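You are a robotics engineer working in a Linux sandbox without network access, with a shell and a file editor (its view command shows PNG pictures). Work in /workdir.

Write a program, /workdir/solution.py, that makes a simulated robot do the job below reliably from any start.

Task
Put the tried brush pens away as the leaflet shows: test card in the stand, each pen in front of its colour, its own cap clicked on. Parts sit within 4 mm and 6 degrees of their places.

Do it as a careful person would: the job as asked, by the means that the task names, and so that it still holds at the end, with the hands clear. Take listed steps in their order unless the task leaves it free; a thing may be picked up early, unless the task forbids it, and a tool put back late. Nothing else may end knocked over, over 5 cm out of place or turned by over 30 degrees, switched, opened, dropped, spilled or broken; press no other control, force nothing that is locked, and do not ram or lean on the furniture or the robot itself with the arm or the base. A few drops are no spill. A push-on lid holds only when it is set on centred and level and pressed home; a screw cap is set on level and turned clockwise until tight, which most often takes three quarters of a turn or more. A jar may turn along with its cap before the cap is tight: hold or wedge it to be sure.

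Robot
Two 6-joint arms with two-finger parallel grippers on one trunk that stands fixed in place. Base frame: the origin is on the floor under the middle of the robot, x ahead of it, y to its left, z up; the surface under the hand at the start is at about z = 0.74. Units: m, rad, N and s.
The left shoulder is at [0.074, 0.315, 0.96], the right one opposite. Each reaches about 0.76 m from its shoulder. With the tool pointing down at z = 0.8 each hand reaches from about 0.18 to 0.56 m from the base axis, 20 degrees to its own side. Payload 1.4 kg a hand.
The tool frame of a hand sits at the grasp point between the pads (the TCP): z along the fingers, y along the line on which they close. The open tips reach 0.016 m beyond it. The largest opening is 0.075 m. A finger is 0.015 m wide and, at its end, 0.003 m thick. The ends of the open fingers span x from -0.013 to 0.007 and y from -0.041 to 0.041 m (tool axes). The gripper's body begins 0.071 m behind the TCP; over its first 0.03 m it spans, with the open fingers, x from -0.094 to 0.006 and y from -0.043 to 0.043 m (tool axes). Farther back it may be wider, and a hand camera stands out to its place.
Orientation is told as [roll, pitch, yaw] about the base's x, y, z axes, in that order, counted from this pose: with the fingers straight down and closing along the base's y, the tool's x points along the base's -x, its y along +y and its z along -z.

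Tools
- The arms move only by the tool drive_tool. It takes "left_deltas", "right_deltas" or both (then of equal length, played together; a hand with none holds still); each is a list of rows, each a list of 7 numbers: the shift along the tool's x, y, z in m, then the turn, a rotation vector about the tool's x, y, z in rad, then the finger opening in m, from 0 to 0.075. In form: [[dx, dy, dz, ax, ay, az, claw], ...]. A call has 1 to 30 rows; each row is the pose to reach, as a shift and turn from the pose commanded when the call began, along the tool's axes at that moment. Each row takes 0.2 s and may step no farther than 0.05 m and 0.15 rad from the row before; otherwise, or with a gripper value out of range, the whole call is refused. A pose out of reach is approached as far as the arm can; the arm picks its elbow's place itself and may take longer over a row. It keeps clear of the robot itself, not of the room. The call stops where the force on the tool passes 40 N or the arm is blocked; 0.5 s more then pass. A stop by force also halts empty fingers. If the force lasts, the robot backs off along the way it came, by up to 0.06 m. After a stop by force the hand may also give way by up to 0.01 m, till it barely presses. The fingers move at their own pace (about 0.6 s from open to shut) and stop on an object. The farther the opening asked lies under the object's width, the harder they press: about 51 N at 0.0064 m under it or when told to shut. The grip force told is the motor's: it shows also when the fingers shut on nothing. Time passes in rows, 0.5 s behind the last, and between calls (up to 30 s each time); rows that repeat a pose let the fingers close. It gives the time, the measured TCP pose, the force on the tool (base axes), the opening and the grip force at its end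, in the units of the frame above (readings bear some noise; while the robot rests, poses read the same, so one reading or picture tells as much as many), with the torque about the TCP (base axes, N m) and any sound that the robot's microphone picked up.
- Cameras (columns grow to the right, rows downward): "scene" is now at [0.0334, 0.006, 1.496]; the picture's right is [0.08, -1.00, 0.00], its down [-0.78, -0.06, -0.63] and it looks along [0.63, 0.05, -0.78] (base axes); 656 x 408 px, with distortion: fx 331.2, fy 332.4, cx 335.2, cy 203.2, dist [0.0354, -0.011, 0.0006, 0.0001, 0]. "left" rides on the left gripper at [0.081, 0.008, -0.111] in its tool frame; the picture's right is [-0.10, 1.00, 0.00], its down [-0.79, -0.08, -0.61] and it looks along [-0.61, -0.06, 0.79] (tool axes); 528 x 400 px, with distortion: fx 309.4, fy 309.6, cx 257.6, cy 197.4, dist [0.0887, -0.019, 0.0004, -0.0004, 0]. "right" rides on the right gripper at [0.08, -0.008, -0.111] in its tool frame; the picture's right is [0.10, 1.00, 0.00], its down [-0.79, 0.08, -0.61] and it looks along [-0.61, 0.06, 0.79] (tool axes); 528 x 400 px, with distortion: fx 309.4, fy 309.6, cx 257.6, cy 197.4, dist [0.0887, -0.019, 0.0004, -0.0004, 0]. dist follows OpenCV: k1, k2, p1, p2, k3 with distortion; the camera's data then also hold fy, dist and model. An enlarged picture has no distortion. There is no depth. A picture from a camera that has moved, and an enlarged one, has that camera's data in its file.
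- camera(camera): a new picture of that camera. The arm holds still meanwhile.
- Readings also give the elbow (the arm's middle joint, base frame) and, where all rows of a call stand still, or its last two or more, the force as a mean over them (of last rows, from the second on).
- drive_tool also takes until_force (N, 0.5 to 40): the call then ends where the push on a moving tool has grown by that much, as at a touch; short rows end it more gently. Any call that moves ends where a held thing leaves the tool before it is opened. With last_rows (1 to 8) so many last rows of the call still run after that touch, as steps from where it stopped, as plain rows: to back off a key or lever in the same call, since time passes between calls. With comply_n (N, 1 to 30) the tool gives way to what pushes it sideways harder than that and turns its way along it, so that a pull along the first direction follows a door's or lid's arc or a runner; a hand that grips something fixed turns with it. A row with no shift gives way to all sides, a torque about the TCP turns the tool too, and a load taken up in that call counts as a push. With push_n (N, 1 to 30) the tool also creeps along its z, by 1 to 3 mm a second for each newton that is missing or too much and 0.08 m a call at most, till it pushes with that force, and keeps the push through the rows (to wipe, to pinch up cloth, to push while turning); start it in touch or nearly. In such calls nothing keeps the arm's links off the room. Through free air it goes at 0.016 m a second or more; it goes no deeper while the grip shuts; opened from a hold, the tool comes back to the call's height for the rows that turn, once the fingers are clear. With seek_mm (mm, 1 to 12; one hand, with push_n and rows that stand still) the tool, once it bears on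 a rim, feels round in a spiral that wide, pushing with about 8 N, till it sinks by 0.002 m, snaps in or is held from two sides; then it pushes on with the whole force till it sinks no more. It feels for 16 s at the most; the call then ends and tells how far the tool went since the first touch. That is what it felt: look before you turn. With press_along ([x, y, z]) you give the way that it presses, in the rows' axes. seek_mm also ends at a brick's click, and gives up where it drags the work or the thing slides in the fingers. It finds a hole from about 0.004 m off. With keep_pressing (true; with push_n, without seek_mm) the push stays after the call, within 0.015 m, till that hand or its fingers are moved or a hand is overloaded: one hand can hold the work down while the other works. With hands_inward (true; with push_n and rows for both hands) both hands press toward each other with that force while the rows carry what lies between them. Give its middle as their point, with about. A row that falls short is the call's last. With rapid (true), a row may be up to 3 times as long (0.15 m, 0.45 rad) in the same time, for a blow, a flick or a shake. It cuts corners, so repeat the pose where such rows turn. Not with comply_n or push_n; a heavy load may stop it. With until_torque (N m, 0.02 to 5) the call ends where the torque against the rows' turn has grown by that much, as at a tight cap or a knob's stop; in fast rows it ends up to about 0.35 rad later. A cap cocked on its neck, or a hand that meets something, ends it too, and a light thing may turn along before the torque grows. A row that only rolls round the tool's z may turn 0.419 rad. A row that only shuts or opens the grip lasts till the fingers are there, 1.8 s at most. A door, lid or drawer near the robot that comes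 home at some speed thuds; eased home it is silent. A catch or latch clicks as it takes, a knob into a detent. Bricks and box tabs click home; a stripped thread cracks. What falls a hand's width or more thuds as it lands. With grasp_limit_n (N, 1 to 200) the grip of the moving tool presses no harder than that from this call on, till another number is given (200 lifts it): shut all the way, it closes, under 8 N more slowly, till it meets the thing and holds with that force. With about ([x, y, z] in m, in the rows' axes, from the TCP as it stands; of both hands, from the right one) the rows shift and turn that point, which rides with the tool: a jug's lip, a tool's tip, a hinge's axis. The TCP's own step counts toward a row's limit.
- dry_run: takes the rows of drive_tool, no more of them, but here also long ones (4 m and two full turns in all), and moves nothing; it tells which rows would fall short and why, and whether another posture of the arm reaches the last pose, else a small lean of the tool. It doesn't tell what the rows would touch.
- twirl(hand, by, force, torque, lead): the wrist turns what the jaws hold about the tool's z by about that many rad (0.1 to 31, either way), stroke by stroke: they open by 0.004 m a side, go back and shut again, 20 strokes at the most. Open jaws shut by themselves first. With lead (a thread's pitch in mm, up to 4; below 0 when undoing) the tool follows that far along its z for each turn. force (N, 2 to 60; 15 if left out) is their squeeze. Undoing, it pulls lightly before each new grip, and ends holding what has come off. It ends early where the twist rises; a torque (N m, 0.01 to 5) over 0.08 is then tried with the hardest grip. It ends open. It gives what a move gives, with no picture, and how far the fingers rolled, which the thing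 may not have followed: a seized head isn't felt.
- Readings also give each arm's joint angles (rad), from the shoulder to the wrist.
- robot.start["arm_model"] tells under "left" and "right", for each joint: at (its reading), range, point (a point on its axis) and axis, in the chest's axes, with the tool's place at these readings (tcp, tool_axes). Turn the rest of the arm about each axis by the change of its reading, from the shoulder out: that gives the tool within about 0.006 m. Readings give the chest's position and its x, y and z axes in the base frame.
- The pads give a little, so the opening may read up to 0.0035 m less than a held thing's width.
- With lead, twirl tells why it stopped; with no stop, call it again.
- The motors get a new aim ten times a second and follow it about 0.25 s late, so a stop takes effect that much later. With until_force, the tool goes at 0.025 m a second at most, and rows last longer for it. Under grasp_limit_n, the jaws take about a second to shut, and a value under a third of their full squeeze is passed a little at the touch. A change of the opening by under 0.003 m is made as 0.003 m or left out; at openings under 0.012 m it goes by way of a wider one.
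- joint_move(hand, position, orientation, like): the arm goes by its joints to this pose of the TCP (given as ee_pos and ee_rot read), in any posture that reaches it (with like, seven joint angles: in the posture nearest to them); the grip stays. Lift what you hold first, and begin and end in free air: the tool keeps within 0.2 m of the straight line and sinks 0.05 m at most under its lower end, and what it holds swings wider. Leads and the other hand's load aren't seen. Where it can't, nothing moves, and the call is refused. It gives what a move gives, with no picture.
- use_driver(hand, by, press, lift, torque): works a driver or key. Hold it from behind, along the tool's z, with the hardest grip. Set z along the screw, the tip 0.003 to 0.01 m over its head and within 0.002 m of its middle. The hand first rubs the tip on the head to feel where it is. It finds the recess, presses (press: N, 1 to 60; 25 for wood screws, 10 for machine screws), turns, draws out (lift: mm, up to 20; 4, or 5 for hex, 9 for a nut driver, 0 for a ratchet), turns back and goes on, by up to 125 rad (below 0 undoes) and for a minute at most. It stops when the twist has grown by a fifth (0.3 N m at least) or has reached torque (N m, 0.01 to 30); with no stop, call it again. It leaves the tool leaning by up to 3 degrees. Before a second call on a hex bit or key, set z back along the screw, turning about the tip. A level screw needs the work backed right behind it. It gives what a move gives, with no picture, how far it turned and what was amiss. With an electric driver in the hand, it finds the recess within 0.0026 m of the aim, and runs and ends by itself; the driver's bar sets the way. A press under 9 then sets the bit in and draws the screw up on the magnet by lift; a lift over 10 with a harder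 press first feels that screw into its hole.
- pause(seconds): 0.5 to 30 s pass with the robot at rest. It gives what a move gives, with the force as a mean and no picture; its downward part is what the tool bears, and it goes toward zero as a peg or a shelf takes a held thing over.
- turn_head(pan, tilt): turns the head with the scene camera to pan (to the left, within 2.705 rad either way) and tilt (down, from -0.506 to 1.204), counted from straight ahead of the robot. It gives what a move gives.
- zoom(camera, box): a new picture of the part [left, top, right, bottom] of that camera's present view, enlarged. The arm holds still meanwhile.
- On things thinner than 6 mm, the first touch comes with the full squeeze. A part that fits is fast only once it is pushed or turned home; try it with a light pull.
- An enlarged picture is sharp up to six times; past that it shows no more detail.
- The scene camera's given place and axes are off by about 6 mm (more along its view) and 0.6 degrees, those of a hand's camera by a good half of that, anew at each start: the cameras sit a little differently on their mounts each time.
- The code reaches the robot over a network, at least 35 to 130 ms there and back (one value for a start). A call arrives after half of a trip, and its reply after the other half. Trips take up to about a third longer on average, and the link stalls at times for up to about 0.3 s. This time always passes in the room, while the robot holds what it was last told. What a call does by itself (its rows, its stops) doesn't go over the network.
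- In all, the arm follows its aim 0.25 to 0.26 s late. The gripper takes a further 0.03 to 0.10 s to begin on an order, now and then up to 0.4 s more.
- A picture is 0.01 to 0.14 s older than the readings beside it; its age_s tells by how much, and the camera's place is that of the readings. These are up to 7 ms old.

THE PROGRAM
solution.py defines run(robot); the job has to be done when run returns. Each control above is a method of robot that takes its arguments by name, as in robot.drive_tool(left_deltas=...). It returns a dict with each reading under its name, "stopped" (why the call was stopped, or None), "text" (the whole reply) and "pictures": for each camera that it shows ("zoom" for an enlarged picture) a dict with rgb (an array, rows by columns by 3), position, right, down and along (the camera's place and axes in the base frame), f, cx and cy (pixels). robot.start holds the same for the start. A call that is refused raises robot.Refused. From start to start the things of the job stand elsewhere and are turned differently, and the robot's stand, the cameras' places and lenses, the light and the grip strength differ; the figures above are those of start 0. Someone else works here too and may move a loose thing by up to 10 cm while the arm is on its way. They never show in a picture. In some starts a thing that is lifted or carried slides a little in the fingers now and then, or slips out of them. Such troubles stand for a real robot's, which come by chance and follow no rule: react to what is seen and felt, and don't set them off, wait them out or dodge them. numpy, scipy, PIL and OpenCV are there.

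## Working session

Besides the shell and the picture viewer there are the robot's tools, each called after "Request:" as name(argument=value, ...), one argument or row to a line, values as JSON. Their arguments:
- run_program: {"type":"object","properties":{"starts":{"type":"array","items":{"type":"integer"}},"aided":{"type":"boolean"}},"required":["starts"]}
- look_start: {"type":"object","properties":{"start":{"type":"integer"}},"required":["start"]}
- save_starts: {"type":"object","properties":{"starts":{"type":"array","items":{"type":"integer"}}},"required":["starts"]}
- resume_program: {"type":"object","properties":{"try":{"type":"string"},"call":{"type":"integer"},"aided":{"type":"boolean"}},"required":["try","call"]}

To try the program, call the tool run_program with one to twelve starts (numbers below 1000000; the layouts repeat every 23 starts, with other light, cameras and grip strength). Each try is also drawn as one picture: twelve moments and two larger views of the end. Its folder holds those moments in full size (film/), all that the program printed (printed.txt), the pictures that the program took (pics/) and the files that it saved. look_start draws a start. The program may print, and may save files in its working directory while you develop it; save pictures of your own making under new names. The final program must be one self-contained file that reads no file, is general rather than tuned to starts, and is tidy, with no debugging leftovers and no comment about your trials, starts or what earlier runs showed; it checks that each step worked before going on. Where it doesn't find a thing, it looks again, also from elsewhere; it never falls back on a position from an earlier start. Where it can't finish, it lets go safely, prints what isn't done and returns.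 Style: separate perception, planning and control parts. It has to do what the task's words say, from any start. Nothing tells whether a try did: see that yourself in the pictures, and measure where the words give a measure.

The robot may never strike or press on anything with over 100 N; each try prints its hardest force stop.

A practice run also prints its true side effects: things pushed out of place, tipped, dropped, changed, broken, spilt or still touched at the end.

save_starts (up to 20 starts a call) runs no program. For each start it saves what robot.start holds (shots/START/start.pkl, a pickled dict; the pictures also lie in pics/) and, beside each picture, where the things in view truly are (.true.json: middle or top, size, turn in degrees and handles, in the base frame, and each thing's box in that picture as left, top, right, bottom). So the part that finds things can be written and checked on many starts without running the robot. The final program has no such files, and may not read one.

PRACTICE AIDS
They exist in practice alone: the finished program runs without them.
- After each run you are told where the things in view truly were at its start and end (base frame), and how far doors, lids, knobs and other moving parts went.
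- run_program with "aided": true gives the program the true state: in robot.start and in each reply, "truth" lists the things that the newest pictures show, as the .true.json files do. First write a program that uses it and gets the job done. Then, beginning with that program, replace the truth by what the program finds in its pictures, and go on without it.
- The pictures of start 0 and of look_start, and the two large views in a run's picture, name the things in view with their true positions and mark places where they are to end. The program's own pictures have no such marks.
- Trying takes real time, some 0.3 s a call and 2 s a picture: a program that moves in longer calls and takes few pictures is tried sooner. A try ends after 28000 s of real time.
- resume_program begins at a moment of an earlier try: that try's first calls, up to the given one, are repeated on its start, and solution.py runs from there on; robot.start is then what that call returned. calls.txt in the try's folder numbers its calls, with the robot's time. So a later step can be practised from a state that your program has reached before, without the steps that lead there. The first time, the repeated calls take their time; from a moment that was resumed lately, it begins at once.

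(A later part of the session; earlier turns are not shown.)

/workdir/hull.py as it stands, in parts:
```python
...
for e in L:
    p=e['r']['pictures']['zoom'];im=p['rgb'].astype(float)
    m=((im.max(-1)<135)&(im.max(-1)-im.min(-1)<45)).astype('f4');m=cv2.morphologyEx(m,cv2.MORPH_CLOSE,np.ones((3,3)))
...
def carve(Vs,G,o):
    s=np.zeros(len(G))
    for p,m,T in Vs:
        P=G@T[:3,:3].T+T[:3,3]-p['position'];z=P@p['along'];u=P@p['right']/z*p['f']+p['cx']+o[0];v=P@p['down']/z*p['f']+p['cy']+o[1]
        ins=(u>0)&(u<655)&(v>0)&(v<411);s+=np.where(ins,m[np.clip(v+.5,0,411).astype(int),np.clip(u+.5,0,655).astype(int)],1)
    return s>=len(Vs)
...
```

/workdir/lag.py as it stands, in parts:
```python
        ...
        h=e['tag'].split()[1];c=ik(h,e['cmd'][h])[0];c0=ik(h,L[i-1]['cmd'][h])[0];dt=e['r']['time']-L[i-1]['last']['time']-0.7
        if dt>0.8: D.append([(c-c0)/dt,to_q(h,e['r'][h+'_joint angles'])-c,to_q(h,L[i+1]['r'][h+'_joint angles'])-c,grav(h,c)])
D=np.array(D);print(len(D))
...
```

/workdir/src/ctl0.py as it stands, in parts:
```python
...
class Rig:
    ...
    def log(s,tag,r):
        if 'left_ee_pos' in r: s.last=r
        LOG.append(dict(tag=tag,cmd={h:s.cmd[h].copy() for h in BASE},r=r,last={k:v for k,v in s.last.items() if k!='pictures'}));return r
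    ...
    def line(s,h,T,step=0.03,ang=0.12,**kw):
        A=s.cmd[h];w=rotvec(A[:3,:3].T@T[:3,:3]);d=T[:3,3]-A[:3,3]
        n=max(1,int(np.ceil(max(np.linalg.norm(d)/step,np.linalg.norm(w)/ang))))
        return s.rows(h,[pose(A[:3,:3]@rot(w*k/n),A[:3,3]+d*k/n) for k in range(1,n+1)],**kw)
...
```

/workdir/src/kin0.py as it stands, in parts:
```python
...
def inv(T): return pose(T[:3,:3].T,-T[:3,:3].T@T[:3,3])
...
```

```bash
cd /workdir; mkdir -p parts; cat > parts/00_base.py <<'E'
"""Put the brush pens away: card into the stand, pens into their holes, caps on.

The file has five parts: geometry, perception, planning, control and the job.
The world frame is the base frame as the head camera sees it, levelled on the stand.
"""
import itertools
import math

import cv2
import numpy as np
from scipy.optimize import least_squares
from scipy.spatial import ConvexHull
from scipy.spatial.transform import Rotation

# =============================================================================
# Geometry: the parts, rigid motions and the arms
# =============================================================================

HANDS = ("left", "right")
UP = np.array([0.0, 0.0, 1.0])
TABLE_Z = 0.74
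STAND_Z = 0.78

# The stand's frame lies on its top, in the middle of the row of holes.
HOLES = np.array([[0.0, 0.042 * (2.5 - i), 0.0] for i in range(6)])
HOLE_RADIUS = 0.0073
SLOT_X, SLOT_WIDTH, SLOT_LENGTH = 0.0455, 0.004, 0.252
STAND_FRONT, STAND_BACK, STAND_LENGTH = -0.025, 0.060, 0.276

CARD_LENGTH, CARD_HEIGHT, CARD_THICKNESS = 0.250, 0.124, 0.003


class Setback(Exception):
    """A step did not work out; it may be tried again."""


def unit(v):
    v = np.asarray(v, float)
    return v / np.maximum(np.linalg.norm(v, axis=-1, keepdims=True), 1e-12)


def norm(v):
    return np.linalg.norm(v, axis=-1)


def dot(a, b):
    return (np.asarray(a) * np.asarray(b)).sum(-1)


def across(v, axis):
    """The part of v that is square to a unit axis."""
    return v - dot(v, axis)[..., None] * axis


def rotation(v):
    v = np.array(v, float)
    return Rotation.from_rotvec(v.reshape(-1, 3)).as_matrix().reshape(v.shape + (3,))


def turn_of(matrix):
    return Rotation.from_matrix(matrix.reshape(-1, 3, 3)).as_rotvec().reshape(matrix.shape[:-1])


def about(axis, angle):
    """Rotations about the x (0), y (1) or z (2) axis."""
    angle = np.asarray(angle, float)
    i, j = (axis + 1) % 3, (axis + 2) % 3
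    matrix = np.zeros(angle.shape + (3, 3))
    matrix[..., axis, axis] = 1.0
    matrix[..., i, i] = matrix[..., j, j] = np.cos(angle)
    matrix[..., j, i] = np.sin(angle)
    matrix[..., i, j] = -np.sin(angle)
    return matrix


def turn_between(a, b):
    """The least rotation that takes the direction a to b."""
    axis = np.cross(a, b)
    return rotation(unit(axis) * math.atan2(norm(axis), dot(a, b)))


def pose(matrix=np.eye(3), position=(0.0, 0.0, 0.0)):
    matrix, position = np.asarray(matrix), np.asarray(position)
    result = np.zeros(np.broadcast_shapes(matrix.shape[:-2], position.shape[:-1]) + (4, 4))
    result[..., :3, :3], result[..., :3, 3], result[..., 3, 3] = matrix, position, 1.0
    return result


def axes(x, y, z):
    return np.stack(np.broadcast_arrays(x, y, z), axis=-1)


def upright_on(z, position):
    """A pose with the given z axis."""
    z = unit(z)
    x = unit(across(np.eye(3)[np.argmin(abs(z))], z))
    return pose(axes(x, np.cross(z, x), z), position)


def inverse(frame):
    back = np.swapaxes(frame[..., :3, :3], -1, -2)
    return pose(back, -(back @ frame[..., :3, 3:])[..., 0])


def place(frame, points):
    """Points (n by 3) of a frame, or of many frames, in the frame's parent."""
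    points = np.asarray(points, float)
    if points.ndim == 1:
        return frame[..., :3, :3] @ points + frame[..., :3, 3]
    return points @ np.swapaxes(frame[..., :3, :3], -1, -2) + frame[..., None, :3, 3]


def shifted(frame, offset):
    return pose(frame[..., :3, :3], frame[..., :3, 3] + offset)


def nudge(x):
    """The pose made of a shift x[:3] and a rotation vector x[3:]."""
    return pose(rotation(x[..., 3:]), x[..., :3])


def gap(a, b):
    """Shift and turn from pose a to pose b, in their parent's axes."""
    turn = turn_of(b[..., :3, :3] @ np.swapaxes(a[..., :3, :3], -1, -2))
    return np.concatenate([b[..., :3, 3] - a[..., :3, 3], turn], axis=-1)


def between(a, b, share):
    step = gap(a, b) * np.asarray(share)[..., None]
    return pose(rotation(step[..., 3:]) @ a[:3, :3], a[:3, 3] + step[..., :3])


def squared_up(frame):
    u, _, vt = np.linalg.svd(frame[:3, :3])
    return pose(u @ vt, frame[:3, 3])


TOOL_DOWN = np.diag([-1.0, 1.0, -1.0])
TOOL_AHEAD = np.array([[0.0, 0.0, 1.0], [0.0, 1.0, 0.0], [-1.0, 0.0, 0.0]])


def pointing(position, yaw, pitch, roll=0.0):
    """A tool pose from its heading, its dip below the level and its roll."""
    return pose(about(2, yaw) @ about(1, pitch) @ about(0, roll) @ TOOL_AHEAD, position)


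def reported_pose(reply, hand):
    matrix = Rotation.from_euler("xyz", reply[hand + "_ee_rot"]).as_matrix()
    return pose(matrix @ TOOL_DOWN, reply[hand + "_ee_pos"])


def picture_pose(picture):
    return squared_up(pose(axes(picture["right"], picture["down"], picture["along"]),
                           picture["position"]))


class Arm:
    """Kinematics of an arm, as read and as it truly stands.

    Joints: yaw, shoulder, elbow, wrist pitch, wrist yaw, roll. The errors are those of
    the base (6), the joints' zeros (6), their sag per N m (6) and the camera's mount (6).
    """

    JOINT_AXES = (2, 1, 1, 1, 2, 0)
    LINKS = np.array([[0, 0, 0], [0.02, 0, 0], [0, 0, 0.264], [0.245, 0, 0.06],
                      [0.074, 0, 0], [0, 0, 0]])
    FLANGE = np.array([0.1663, 0.0, -0.044])
    STRAIGHT_ELBOW = math.atan2(0.06, 0.245)
    LOW = np.array([-2.2, -1.536, STRAIGHT_ELBOW + 0.09, -1.536, -1.536, -2.059])
    HIGH = np.array([2.2, 2.059, 3.054, 1.536, 1.536, 2.059])
    MASSES = np.array([1.47, 0.98, 0.47, 0.4, 0.7])
    USUAL_ERRORS = np.r_[np.zeros(12), 0, 0.001, 0.0003, 0.008, 0.016, 0.01, np.zeros(6)]
    ERROR_SPREAD = np.r_[[0.01] * 3, [0.015] * 3, 0.02, 0.02, 0.02, 0.05, 0.05, 0.05,
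                         1e-6, 0.0005, 0.0007, 0.003, 0.006, 0.006, [0.002] * 3, [0.005] * 3]

    def __init__(self, hand, start):
        self.hand = hand
        self.side = 1.0 if hand == "left" else -1.0
        self.origin = np.array([0.06, 0.3 * self.side, 0.96])
        self.errors = self.USUAL_ERRORS.copy()
        side = self.side
        self.given_mount = squared_up(pose(
            [[-0.0976 * side, -0.7869, -0.6094], [0.9952, -0.0773 * side, -0.0597 * side],
             [0.0, -0.6123, 0.7906]], [0.0805, 0.0077 * side, -0.1104]))
        self.lens = start["pictures"][hand]

    # ---- as read

    def chain(self, q):
        """Each link's rotation and joint point from the arm's origin, and the tool's pose."""
        q = np.asarray(q, float) - [0, 0, math.pi / 2, 0, 0, 0]
        matrix, point = np.eye(3), np.zeros(q.shape[:-1] + (3,))
        matrices, points = [], []
        for i, axis in enumerate(self.JOINT_AXES):
            point = point + matrix @ self.LINKS[i]
            matrix = matrix @ about(axis, q[..., i])
            matrices.append(matrix)
            points.append(point)
        tool = pose(matrix @ TOOL_AHEAD, point + matrix @ self.FLANGE)
        return np.stack(matrices, -3), np.stack(points, -2), tool

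    def joint_axes(self, matrices):
        return np.stack([matrices[..., i, :, a] for i, a in enumerate(self.JOINT_AXES)], -2)

    def read_pose(self, q):
        return shifted(self.chain(q)[2], self.origin)

    def jacobian(self, q, point=(0.0, 0.0, 0.0)):
        """How a point of the tool shifts and turns with each joint (6 by 6)."""
        matrices, points, tool = self.chain(q)
        directions = self.joint_axes(matrices)
        return np.hstack([np.cross(directions, place(tool, point) - points), directions]).T

    def joints_in(self, reply):
        """The joint angles of a reply, sharpened with its finer tool pose."""
        j, side = reply[self.hand + "_joint angles"], self.side
        q = np.array([-side * j[0], j[1], j[3], j[4], side * (j[5] - math.pi / 2), -side * j[6]])
        weights = np.array([3.0, 3.0, 3.0, 1.0, 1.0, 1.0])
        miss = weights * gap(self.read_pose(q), reported_pose(reply, self.hand))
        matrix = weights[:, None] * self.jacobian(q)
        return q + np.linalg.solve(matrix.T @ matrix + np.eye(6), matrix.T @ miss)

    def joint_list(self, q):
        """Joint angles in the robot's own order and signs."""
        side = self.side
        return [float(v) for v in (-side * q[0], q[1], 0.0, q[2], q[3],
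                                   math.pi / 2 + side * q[4], -side * q[5])]

    def inverse_kinematics(self, tool):
        """Joints for tool poses given from the arm's origin, and the reach left over."""
        x, z = tool[..., :3, 0], tool[..., :3, 2]
        wrist = tool[..., :3, 3] - self.FLANGE[0] * z + self.FLANGE[2] * x
        yaw = np.arctan2(wrist[..., 1], wrist[..., 0])
        c, s = np.cos(yaw), np.sin(yaw)
        wrist_yaw = np.arcsin(np.clip(z[..., 1] * c - z[..., 0] * s, -1, 1))
        dip = np.arctan2(-z[..., 2], z[..., 0] * c + z[..., 1] * s)
        back = np.stack([np.sin(dip) * c, np.sin(dip) * s, np.cos(dip)], -1)
        roll = np.arctan2(dot(x, np.cross(back, z)), -dot(x, back))
        out = norm(wrist[..., :2]) - self.LINKS[1, 0] - self.LINKS[4, 0] * np.cos(dip)
        rise = wrist[..., 2] + self.LINKS[4, 0] * np.sin(dip)
        upper, fore, span = norm(self.LINKS[2]), norm(self.LINKS[3]), np.hypot(out, rise)
        bend = np.arccos(np.clip((span ** 2 - upper ** 2 - fore ** 2) / (2 * upper * fore), -1, 1))
        shoulder = np.arctan2(out, rise) - np.arctan2(fore * np.sin(bend), upper + fore * np.cos(bend))
        elbow = bend + self.STRAIGHT_ELBOW
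        pitch = (dip - shoulder - elbow + 1.5 * math.pi) % (2 * math.pi) - math.pi
        return np.stack([yaw, shoulder, elbow, pitch, wrist_yaw, roll], -1), upper + fore - span

    # ---- as it truly stands

    def weight_torques(self, q):
        matrices, points, tool = self.chain(q)
        middles = np.concatenate([(points[..., 1:4, :] + points[..., 2:5, :]) / 2, points[..., 4:5, :],
                                  place(tool, [[-0.035, 0.0, -0.09]])], -2)
        weights = 9.81 * np.cumsum(self.MASSES[::-1])[::-1]
        moments = 9.81 * np.flip(np.cumsum(np.flip(middles * self.MASSES[:, None], -2), -2), -2)
        levers = moments - weights[:, None] * points[..., 1:, :]
        torques = dot(np.cross(levers, -UP), self.joint_axes(matrices)[..., 1:, :])
        return np.concatenate([np.zeros(torques.shape[:-1] + (1,)), torques], -1)

    def slip(self, q):
        """How far each joint truly stands beyond its reading."""
        return self.errors[6:12] + self.errors[12:18] * self.weight_torques(q)

    @property
    def base(self):
        return shifted(nudge(self.errors[:6]), self.origin)

    @property
    def mount(self):
        return self.given_mount @ nudge(self.errors[18:])

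    def tool(self, q):
        return self.base @ self.chain(q + self.slip(q))[2]

    def camera(self, q):
        return self.tool(q) @ self.mount

    def solve(self, tool):
        """The readings at which the tool truly has a pose, and how much room is left.

        The room is the least distance to a joint's end in rad; it is negative out of reach.
        """
        true, spare = self.inverse_kinematics(inverse(self.base) @ tool)
        q = true - self.slip(true)
        room = np.minimum(np.minimum(q, true) - self.LOW, self.HIGH - np.maximum(q, true)).min(-1)
        return q, np.where(spare > 0, room, np.minimum(room, 10 * spare))
E
cat > parts/10_shapes.py <<'E'


# ---- convex solids, for hiding things in pictures and for keeping clear of them

SIDES = 12


def solid(corners):
    """The planes of the convex hull of some corners, as SIDES rows of normal and offset."""
    planes = np.unique(ConvexHull(corners).equations.round(5), axis=0)
    if len(planes) > SIDES:
        raise ValueError("too many sides")
    return planes[np.arange(SIDES) % len(planes)]


def box_corners(low, high):
    return np.array(list(itertools.product(*zip(low, high))), float)


def moved_solids(frame, solids):
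    normals = solids[..., :3] @ frame[:3, :3].T
    return np.concatenate([normals, (solids[..., 3] - normals @ frame[:3, 3])[..., None]], -1)


def box(frame, low, high):
    return moved_solids(frame, solid(box_corners(low, high)))


def distance_to_solids(points, solids):
    """A lower bound of each point's distance to the nearest solid; negative inside."""
    flat = points.reshape(-1, 3).astype(np.float32)
    nearest = np.full(len(flat), np.inf, np.float32)
    for planes in np.asarray(solids, np.float32):
        np.minimum(nearest, (planes[:, :3] @ flat.T + planes[:, 3:]).max(0), out=nearest)
    return nearest.reshape(points.shape[:-1])


def hidden_by(solids, eye, points, margin=0.0):
    """Which points a solid, grown by a margin, hides from the eye."""
    hidden = np.zeros(len(points), bool)
    for planes in solids:
        start = planes[:, :3] @ eye + planes[:, 3] - margin
        slope = (points - eye) @ planes[:, :3].T
        cross = -start / np.where(abs(slope) < 1e-9, 1e-9, slope)
        enter = np.where(slope < 0, cross, 0.0).max(1)
        leave = np.where(slope >= 0, cross, 1.0).min(1)
        hidden |= enter < np.minimum(leave, 1.0)
    return hidden


def chain_of_balls(start, end, radius, spacing):
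    """Rows of centre and radius along a line."""
    count = max(2, int(math.ceil(norm(np.subtract(end, start)) / spacing)) + 1)
    return np.c_[np.linspace(start, end, count), np.full(count, radius)]


class Gripper:
    """The gripper's shape in the tool frame at one opening."""

    FINGER_TIP = np.array([[0.008, 0.0, 0.011], [-0.012, 0.0, 0.011],
                           [0.008, 0.003, 0.011], [-0.012, 0.003, 0.011]])
    FINGER_ROOT = np.array([[0.014, 0.0, -0.055], [-0.094, 0.0, -0.055],
                            [0.014, 0.030, -0.055], [-0.094, 0.030, -0.055]])
    _made = {}

    @classmethod
    def at(cls, opening):
        key = round(opening, 3)
        if key not in cls._made:
            cls._made[key] = cls(key)
        return cls._made[key]

    def __init__(self, opening):
        fingers, probes = [], []
        for side in (1.0, -1.0):
            tip, root = ((corners + [0, opening / 2, 0]) * [1, side, 1]
                         for corners in (self.FINGER_TIP, self.FINGER_ROOT))
            fingers.append(solid(np.vstack([tip, root])))
            for share in (0.0, 0.12, 0.25, 0.45, 0.7, 1.0):
                a, b, c, d = tip + share * (root - tip)
                probes += [a, b, c, d, (a + b) / 2, (c + d) / 2]
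        half = max(0.05, opening / 2 + 0.036)
        body = box_corners([-0.094, -half, -0.092], [0.014, half, -0.055])
        motor = box_corners([-0.094, -0.03, -0.115], [-0.014, 0.03, -0.092])
        camera = box_corners([0.074, -0.024, -0.138], [0.106, 0.024, -0.106])
        stalk = box_corners([-0.014, -0.016, -0.132], [0.074, 0.016, -0.12])
        self.fingers = np.array(fingers)
        self.front = np.array(fingers + [solid(body)])
        self.solids = np.array(fingers + [solid(c) for c in (body, motor, camera, stalk)])
        edges = np.array([(a + b) / 2 for a, b in itertools.combinations(body, 2)])
        points = np.vstack([probes, body, np.unique(edges, axis=0), motor, camera])
        self.probes = np.vstack([np.c_[points, np.zeros(len(points))],
                                 chain_of_balls([0.0, 0, -0.126], [0.07, 0, -0.126], 0.012, 0.02),
                                 chain_of_balls([-0.044, 0, -0.11], [-0.044, 0, -0.17], 0.033, 0.02)])
E
cat > parts/20_vision.py <<'E'


# =============================================================================
# Perception
# =============================================================================

def project_with_lens(lens, points):
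    """Pixels of points, given in the camera's frame, in its plain picture."""
    xy = points[..., :2] / np.maximum(points[..., 2:], 1e-3)
    r2 = np.minimum(dot(xy, xy), 2.0)[..., None]
    xy = xy * (1 + lens["dist"][0] * r2 + lens["dist"][1] * r2 ** 2)
    return xy * [lens["f"], lens["fy"]] + [lens["cx"], lens["cy"]]


class View:
    """A white-balanced picture without distortion, with its camera's pose in the world."""

    def __init__(self, picture, frame, white=(1.0, 1.0, 1.0), screens=()):
        self.f = np.array([picture["f"], picture.get("fy", picture["f"])])
        self.centre = np.array([picture["cx"], picture["cy"]])
        rgb = np.ascontiguousarray(picture["rgb"])
        if picture.get("dist") is not None:
            matrix = np.array([[self.f[0], 0, self.centre[0]], [0, self.f[1], self.centre[1]], [0, 0, 1]])
            rgb = cv2.undistort(rgb, matrix, np.asarray(picture["dist"], float))
        self.rgb = cv2.GaussianBlur(rgb.astype(np.float32), (0, 0), 0.7) / np.float32(white) / 255
        self.size = np.array(rgb.shape[1::-1])
        self.frame = frame
        self.screens = list(screens)

    @property
    def eye(self):
        return self.frame[:3, 3]

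    def local(self, points):
        return (points - self.eye) @ self.frame[:3, :3]

    def project(self, points):
        local = self.local(points)
        return local[..., :2] / np.maximum(local[..., 2:], 1e-3) * self.f + self.centre

    def pixels_per_metre(self, points):
        return self.f[0] / np.maximum(self.local(points)[..., 2], 1e-3)

    def ray(self, pixels):
        xy = (np.asarray(pixels) - self.centre) / self.f
        return unit(np.concatenate([xy, np.ones(xy.shape[:-1] + (1,))], -1) @ self.frame[:3, :3].T)

    def at_height(self, pixels, z):
        ray = self.ray(pixels)
        return self.eye + ray * ((z - self.eye[2]) / ray[..., 2:])

    def holds(self, pixels, border=2.0):
        return ((pixels > border) & (pixels < self.size - 1 - border)).all(-1)

    def shows(self, points, margin=0.001):
        """Which points lie in the picture and are not behind a known screen."""
        return (self.holds(self.project(points)) & (self.local(points)[:, 2] > 0.02)
                & ~hidden_by(self.screens, self.eye, points, margin))

    def sample(self, pixels, image=None):
        """Values of the picture at an array (rows, columns, 2) of pixels."""
        pixels = np.asarray(pixels, np.float32)
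        return cv2.remap(self.rgb if image is None else image, pixels[..., 0], pixels[..., 1],
                         cv2.INTER_LINEAR, borderMode=cv2.BORDER_REPLICATE)


def white_of(pictures):
    """A camera's colour cast, from the bright, pale parts of its pictures."""
    rgb = np.vstack([p["rgb"][::4, ::4].reshape(-1, 3) for p in pictures]).astype(float) + 1
    level = rgb.mean(1)
    usable = rgb[(level > np.percentile(level, 45)) & (rgb.max(1) < 250)]
    if len(usable) < 200:
        usable = rgb[level > np.percentile(level, 45)]
    white = np.median(usable / usable.mean(1, keepdims=True), axis=0)
    return white * np.percentile(level, 75) / 200


# ---- fitting outlines to edges

def profiles(view, pixels, normals, reach):
    """Colours along each outward normal, every half pixel, and their offsets."""
    offsets = np.arange(-math.ceil(reach + 4), math.ceil(reach + 4) + 0.1, 0.5)
    return view.sample(pixels[:, None] + offsets[:, None] * normals[:, None]), offsets


def peak_of(strength, offsets):
    """Where each row is greatest, between samples, and the index there."""
    index = np.clip(strength.argmax(1), 1, len(offsets) - 2)
    rows = np.arange(len(index))
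    a, b, c = (strength[rows, index + k] for k in (-1, 0, 1))
    shift = np.clip((a - c) / np.minimum(2 * (a - 2 * b + c), -1e-9), -1, 1)
    return offsets[index] + shift * (offsets[1] - offsets[0]), index


def beside(values, index, shift):
    return values[np.arange(len(index)), np.clip(index + shift, 0, values.shape[1] - 1)]


def dark_edges(view, pixels, normals, reach):
    """The edges where something dark gives way to the stand's pale top."""
    rgb, offsets = profiles(view, pixels, normals, reach.max())
    grey = rgb.mean(-1)
    rise = np.zeros_like(grey)
    rise[:, 2:-2] = grey[:, 4:] - grey[:, :-4]
    found, index = peak_of(rise * (abs(offsets) <= reach[:, None] + 0.5), offsets)
    inner, outer = beside(grey, index, -3), beside(rgb, index, 5)
    pale = (outer.min(1) > 0.6 * outer.max(1)) & (outer.mean(1) > 0.35)
    return found, pale & (inner < 0.87 * outer.mean(1)) & (abs(found) <= reach + 0.5)


class Fit:
    """The result of fit_outline: parameters, their covariance, and the edges that agree."""

    def __init__(self, x, covariance, agree, sought):
        self.x, self.covariance, self.agree, self.sought = x, covariance, agree, sought

    @property
    def support(self):
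        return sum(a.sum() for a in self.agree) / max(1, sum(s.sum() for s in self.sought))

    @property
    def count(self):
        return int(sum(a.sum() for a in self.agree))


def fit_outline(views, outline, find_edges, spread, reaches, noise=0.0002):
    """Fit parameters x, zero at first and known to a spread, so that an outline meets edges.

    outline(x, view) gives points, a second point along the outline for each, one inside it,
    and which of them to seek. The search narrows through the reaches (in metres).
    """
    spread = np.asarray(spread, float)
    x, prior = np.zeros(len(spread)), np.diag(1 / spread ** 2)
    hessian, agree, sought = prior, [], []
    for reach in reaches:
        terms, sought = [], []
        for view in views:
            points, onward, inside, wanted = outline(x, view)
            pixels, scale = view.project(points), view.pixels_per_metre(points)
            normals = unit(view.project(onward) - pixels)[:, ::-1] * [1, -1]
            normals *= np.where(dot(normals, view.project(inside) - pixels) > 0, -1, 1)[:, None]
            wanted = wanted & view.shows(points)
            found, valid = np.zeros(len(points)), np.zeros(len(points), bool)
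            if wanted.any():
                found[wanted], valid[wanted] = find_edges(
                    view, pixels[wanted], normals[wanted], np.clip(reach * scale[wanted], 1.5, 60))
            terms.append((view, normals, dot(pixels, normals) + found, valid, scale))
            sought.append(wanted)

        def misses(at):
            return np.concatenate([(dot(view.project(outline(at, view)[0]), normals) - edge) / scale
                                   for view, normals, edge, _, scale in terms])

        valid = np.concatenate([term[3] for term in terms])
        sigma = noise + 0.35 / np.concatenate([term[4] for term in terms])
        miss = misses(x)
        steps = np.diag(np.minimum(spread, 1e-3) * 0.02)
        slopes = np.stack([(misses(x + step) - miss) / step.sum() for step in steps], 1)
        change = np.zeros(len(x))
        for tolerance in (reach, reach / 2, reach / 4, reach / 6):
            weight = valid / (1 + ((miss + slopes @ change) / np.maximum(tolerance, 1.5 * sigma)) ** 2) ** 2
            weight = weight / (2 * sigma) ** 2
            hessian = prior + slopes.T @ (slopes * weight[:, None])
            change = -np.linalg.solve(hessian, prior @ x + slopes.T @ (weight * miss))
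        x = x + change
        good = valid & (abs(miss + slopes @ change) < 2 * sigma)
        agree = np.split(good, np.cumsum([len(s) for s in sought])[:-1])
    return Fit(x, np.linalg.inv(hessian), agree, sought)


# ---- the stand

def stand_outline():
    """Rims of the holes and sides of the slot: points, onward points, inside points, and
    for each its hole's number (6 for the slot)."""
    angles = np.linspace(0, 2 * math.pi, 20, endpoint=False)
    ring = np.c_[np.cos(angles), np.sin(angles), 0 * angles]
    rims = (HOLES[:, None] + HOLE_RADIUS * ring).reshape(-1, 3)
    outward = [np.tile(ring, (6, 1))]
    sides = []
    for side in (-1.0, 1.0):
        y = np.linspace(-1, 1, 30) * (SLOT_LENGTH / 2 - 0.005)
        sides.append(np.c_[np.full(30, SLOT_X + side * SLOT_WIDTH / 2), y, 0 * y])
        outward.append(np.tile([side, 0, 0], (30, 1)))
    points, outward = np.vstack([rims] + sides), np.vstack(outward)
    owner = np.r_[np.repeat(np.arange(6), 20), np.full(60, 6)]
    return points, points + 1e-4 * np.cross(UP, outward), points - 1e-3 * outward, owner


STAND_OUTLINE = stand_outline()


def find_holes(view, low, high):
    """The pixels of the six holes, left to right, sought between two corners; or None."""
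    step = 0.001
    x, y = np.meshgrid(np.arange(low[0], high[0], step), np.arange(low[1], high[1], step), indexing="ij")
    ground = np.stack([x, y, np.full(x.shape, STAND_Z)], -1)
    grey = cv2.GaussianBlur(view.sample(view.project(ground)).mean(-1), (0, 0), 1.0)
    around = cv2.morphologyEx(grey, cv2.MORPH_CLOSE, cv2.getStructuringElement(cv2.MORPH_ELLIPSE, (25, 25)))
    dark = cv2.morphologyEx((grey < 0.74 * around).astype(np.uint8), cv2.MORPH_OPEN, np.ones((5, 5)))
    _, _, stats, centres = cv2.connectedComponentsWithStats(dark)
    round_ones = ((stats[:, 4] > 50) & (stats[:, 2:4].max(1) < 25)
                  & (stats[:, 4] > 0.55 * stats[:, 2] * stats[:, 3]))
    spots = np.asarray(low) + step * centres[round_ones][:, ::-1]
    best, least = None, 0.005
    for first, last in itertools.permutations(spots, 2):
        span = first - last
        if 0.165 < span[1] < 0.265 and abs(span[0]) < 0.7 * span[1]:
            distances = norm(np.linspace(first, last, 6)[:, None] - spots)
            if distances.min(1).max() < least:
                best, least = spots[distances.argmin(1)], distances.min(1).max()
    return None if best is None else view.project(np.c_[best, np.full(6, STAND_Z)])


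def register_on_stand(view, stand, shift, turn, reaches, parts=range(7)):
    """Correct a view's pose, known to a shift and a turn, by the stand's holes and slot."""
    frame = view.frame
    wanted = np.isin(STAND_OUTLINE[3], list(parts))

    def outline(x, _):
        seen = frame @ inverse(frame @ nudge(x)) @ stand
        return [place(seen, points) for points in STAND_OUTLINE[:3]] + [wanted]

    fit = fit_outline([view], outline, dark_edges, [shift] * 3 + [turn] * 3, reaches, noise=0.00005)
    return frame @ nudge(fit.x), fit


def sight_stand(view, stand):
    """The pose of a roughly known camera from the whole stand, and its covariance; or None."""
    pixels = find_holes(view, stand[:2, 3] - [0.12, 0.22], stand[:2, 3] + [0.12, 0.22])
    if pixels is None:
        return None
    rough, spread = view.frame, np.array([0.012] * 3 + [0.06] * 3)

    def misses(x):
        view.frame = rough @ nudge(x * spread)
        return np.r_[(view.project(place(stand, HOLES)) - pixels).ravel(), x]

    view.frame = rough @ nudge(least_squares(misses, np.zeros(6)).x * spread)
    view.frame, fit = register_on_stand(view, stand, 0.03, 0.15, (0.006, 0.004, 0.002, 0.0015, 0.001))
    return (view.frame, fit.covariance) if fit.count > 110 and fit.agree[0][120:].sum() > 20 else None


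def locate_stand(view):
    """The stand's level pose in a view of the head camera, or None."""
    pixels = find_holes(view, (0.3, -0.5), (0.9, 0.5))
    if pixels is None:
        return None
    holes = view.at_height(pixels, STAND_Z)
    along = holes[0] - holes[-1]
    return pose(about(2, math.atan2(-along[0], along[1])), holes.mean(0))


def calibrate(arm, sightings):
    """Fit an arm's errors to sightings: joint readings, camera pose and its covariance.

    Returns each sighting's remaining miss in standard deviations.
    """
    joints, frames, covariances = (np.array(part) for part in zip(*sightings))
    wobble = np.diag(np.array([0.0005] * 3 + [0.0012] * 3) ** 2)
    whiten = np.linalg.inv(np.linalg.cholesky(covariances + wobble))

    def misses(x):
        arm.errors = Arm.USUAL_ERRORS + x * Arm.ERROR_SPREAD
        miss = gap(np.eye(4), inverse(frames) @ arm.camera(joints))
        return np.r_[(whiten @ miss[..., None]).ravel(), x]

    start = (arm.errors - Arm.USUAL_ERRORS) / Arm.ERROR_SPREAD
    x = least_squares(misses, start, max_nfev=15).x
    x = least_squares(misses, x, loss="soft_l1", f_scale=2.5, max_nfev=15).x
    return np.sqrt((misses(x)[:-len(x)].reshape(-1, 6) ** 2).mean(1))
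E
cat > lib.py <<'E'
import glob,pickle,sys,json,time
for _f in sorted(glob.glob('/workdir/parts/*.py')): exec(compile(open(_f).read(),_f,'exec'))
np.set_printoptions(precision=4,suppress=True,linewidth=170)
E
cat > t2.py <<'E'
exec(open('lib.py').read())
st=pickle.load(open('shots/0/start.pkl','rb'));L=pickle.load(open('runs/006_start0/log.pkl','rb'))
sv=[e['r']['pictures'] for e in L if 'scene' in e['tag']]
w=white_of([sv[0]['scene']]);v=View(sv[6]['zoom'],picture_pose(sv[6]['zoom']),w);stand=locate_stand(v);print(w,stand[:3].ravel())
s=sight_stand(v,stand);print(gap(picture_pose(sv[6]['zoom']),s[0]),np.sqrt(np.diag(s[1])))
for h in HANDS:
    arm=Arm(h,st);S=[];E=[e for e in L if e['tag']=='cal '+h];w=white_of([e['r']['pictures'][h] for e in E]);t=time.time()
    for e in E:
        q=arm.joints_in(e['last']);v=View(e['r']['pictures'][h],arm.camera(q),w,moved_solids(arm.tool(q),Gripper.at(0.075).front));s=sight_stand(v,stand)
        if s: S.append((q,)+s)
    print(h,len(S),time.time()-t,np.sqrt(np.diag(S[0][2])));r=calibrate(arm,S);print(r.round(1));print((arm.errors*1e3).round(1))
    m=np.array([gap(f,arm.camera(q)) for q,f,c in S]);print(m.std(0)*1e3)
    Q=np.array([arm.joints_in(e['last']) for e in E]);full=arm.tool(Q)
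    for k in range(0,len(S)-5,4):
        arm.errors=Arm.USUAL_ERRORS.copy();calibrate(arm,S[k:k+6]);print('  subset',np.sqrt((gap(full,arm.tool(Q))**2).mean(0))*1e3)
    print(abs(arm.solve(arm.tool(Q))[0]-Q).max())
E
timeout 500 python3 t2.py
```

```text
[1.0173 1.0533 1.134 ] [ 1.      0.0051  0.      0.5263 -0.0051  1.      0.      0.1317  0.      0.      1.      0.78  ]
[ 0.0038  0.0045  0.0055 -0.0047  0.0073 -0.0031] [0.015  0.007  0.0036 0.0077 0.0172 0.0015]
left 9 0.780369758605957 [0.0027 0.0093 0.0023 0.0181 0.0037 0.0066]
[0.1 0.8 0.6 0.5 0.4 1.  0.6 0.6 0.8]
[-17.5   7.6   6.1   1.7  -0.9   1.4   2.5 -10.8   6.5 -67.9 -28.  -57.4  -0.    1.1   0.4   8.5  16.9  11.5  -1.6  -0.4   1.4   0.5   5.3   5. ]
[ 3.3301  1.0023  2.1322  3.369  10.2343  2.6152]
  subset [1.01   0.5479 1.344  3.252  2.0267 2.2751]
0.0005951648616520089
right 17 1.218235969543457 [0.0026 0.0054 0.0018 0.0117 0.0072 0.0034]
[1.2 0.8 0.5 0.4 0.7 1.1 1.  0.5 0.6 0.9 0.7 0.5 1.1 0.5 1.2 0.9 0.4]
[ -2.9   7.5  -3.8   2.7 -17.8   1.8   3.2   2.6  -5.9  20.2 -31.6 -15.7   0.    1.1   0.3   6.9  15.8  10.6  -0.2  -0.1  -2.7   5.8   2.7   2.1]
[ 4.119   0.8015  2.1452  2.559  10.6311  3.9742]
  subset [0.4014 0.5669 0.5611 0.6529 2.6384 0.7237]
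  subset [1.0055 1.4696 0.5143 0.7791 0.4771 0.9678]
  subset [0.247  0.445  0.2986 0.7876 0.7067 0.5121]
0.00039846632391293824
```

```bash
cd /workdir; ls; ls parts src runs; wc -l parts/*
```

```text
e1.py
e2.py
e3.py
fitm.py
fitm2.py
g0.py
g1.py
geo.py
geo2.py
hull.py
k0.py
lag.py
lib.py
mock.py
mont.py
parts
pics
runs
sfm.py
shots
solution.py
src
stands0.json
start0
t1.py
t2.py
tr.py
parts:
00_base.py
10_shapes.py
20_vision.py

runs:
001_start0
004_start0
005_start0
006_start0
007_start0

src:
cal0.py
ctl0.py
dog.py
kin0.py
  286 parts/00_base.py
   94 parts/10_shapes.py
  271 parts/20_vision.py
  651 total
```

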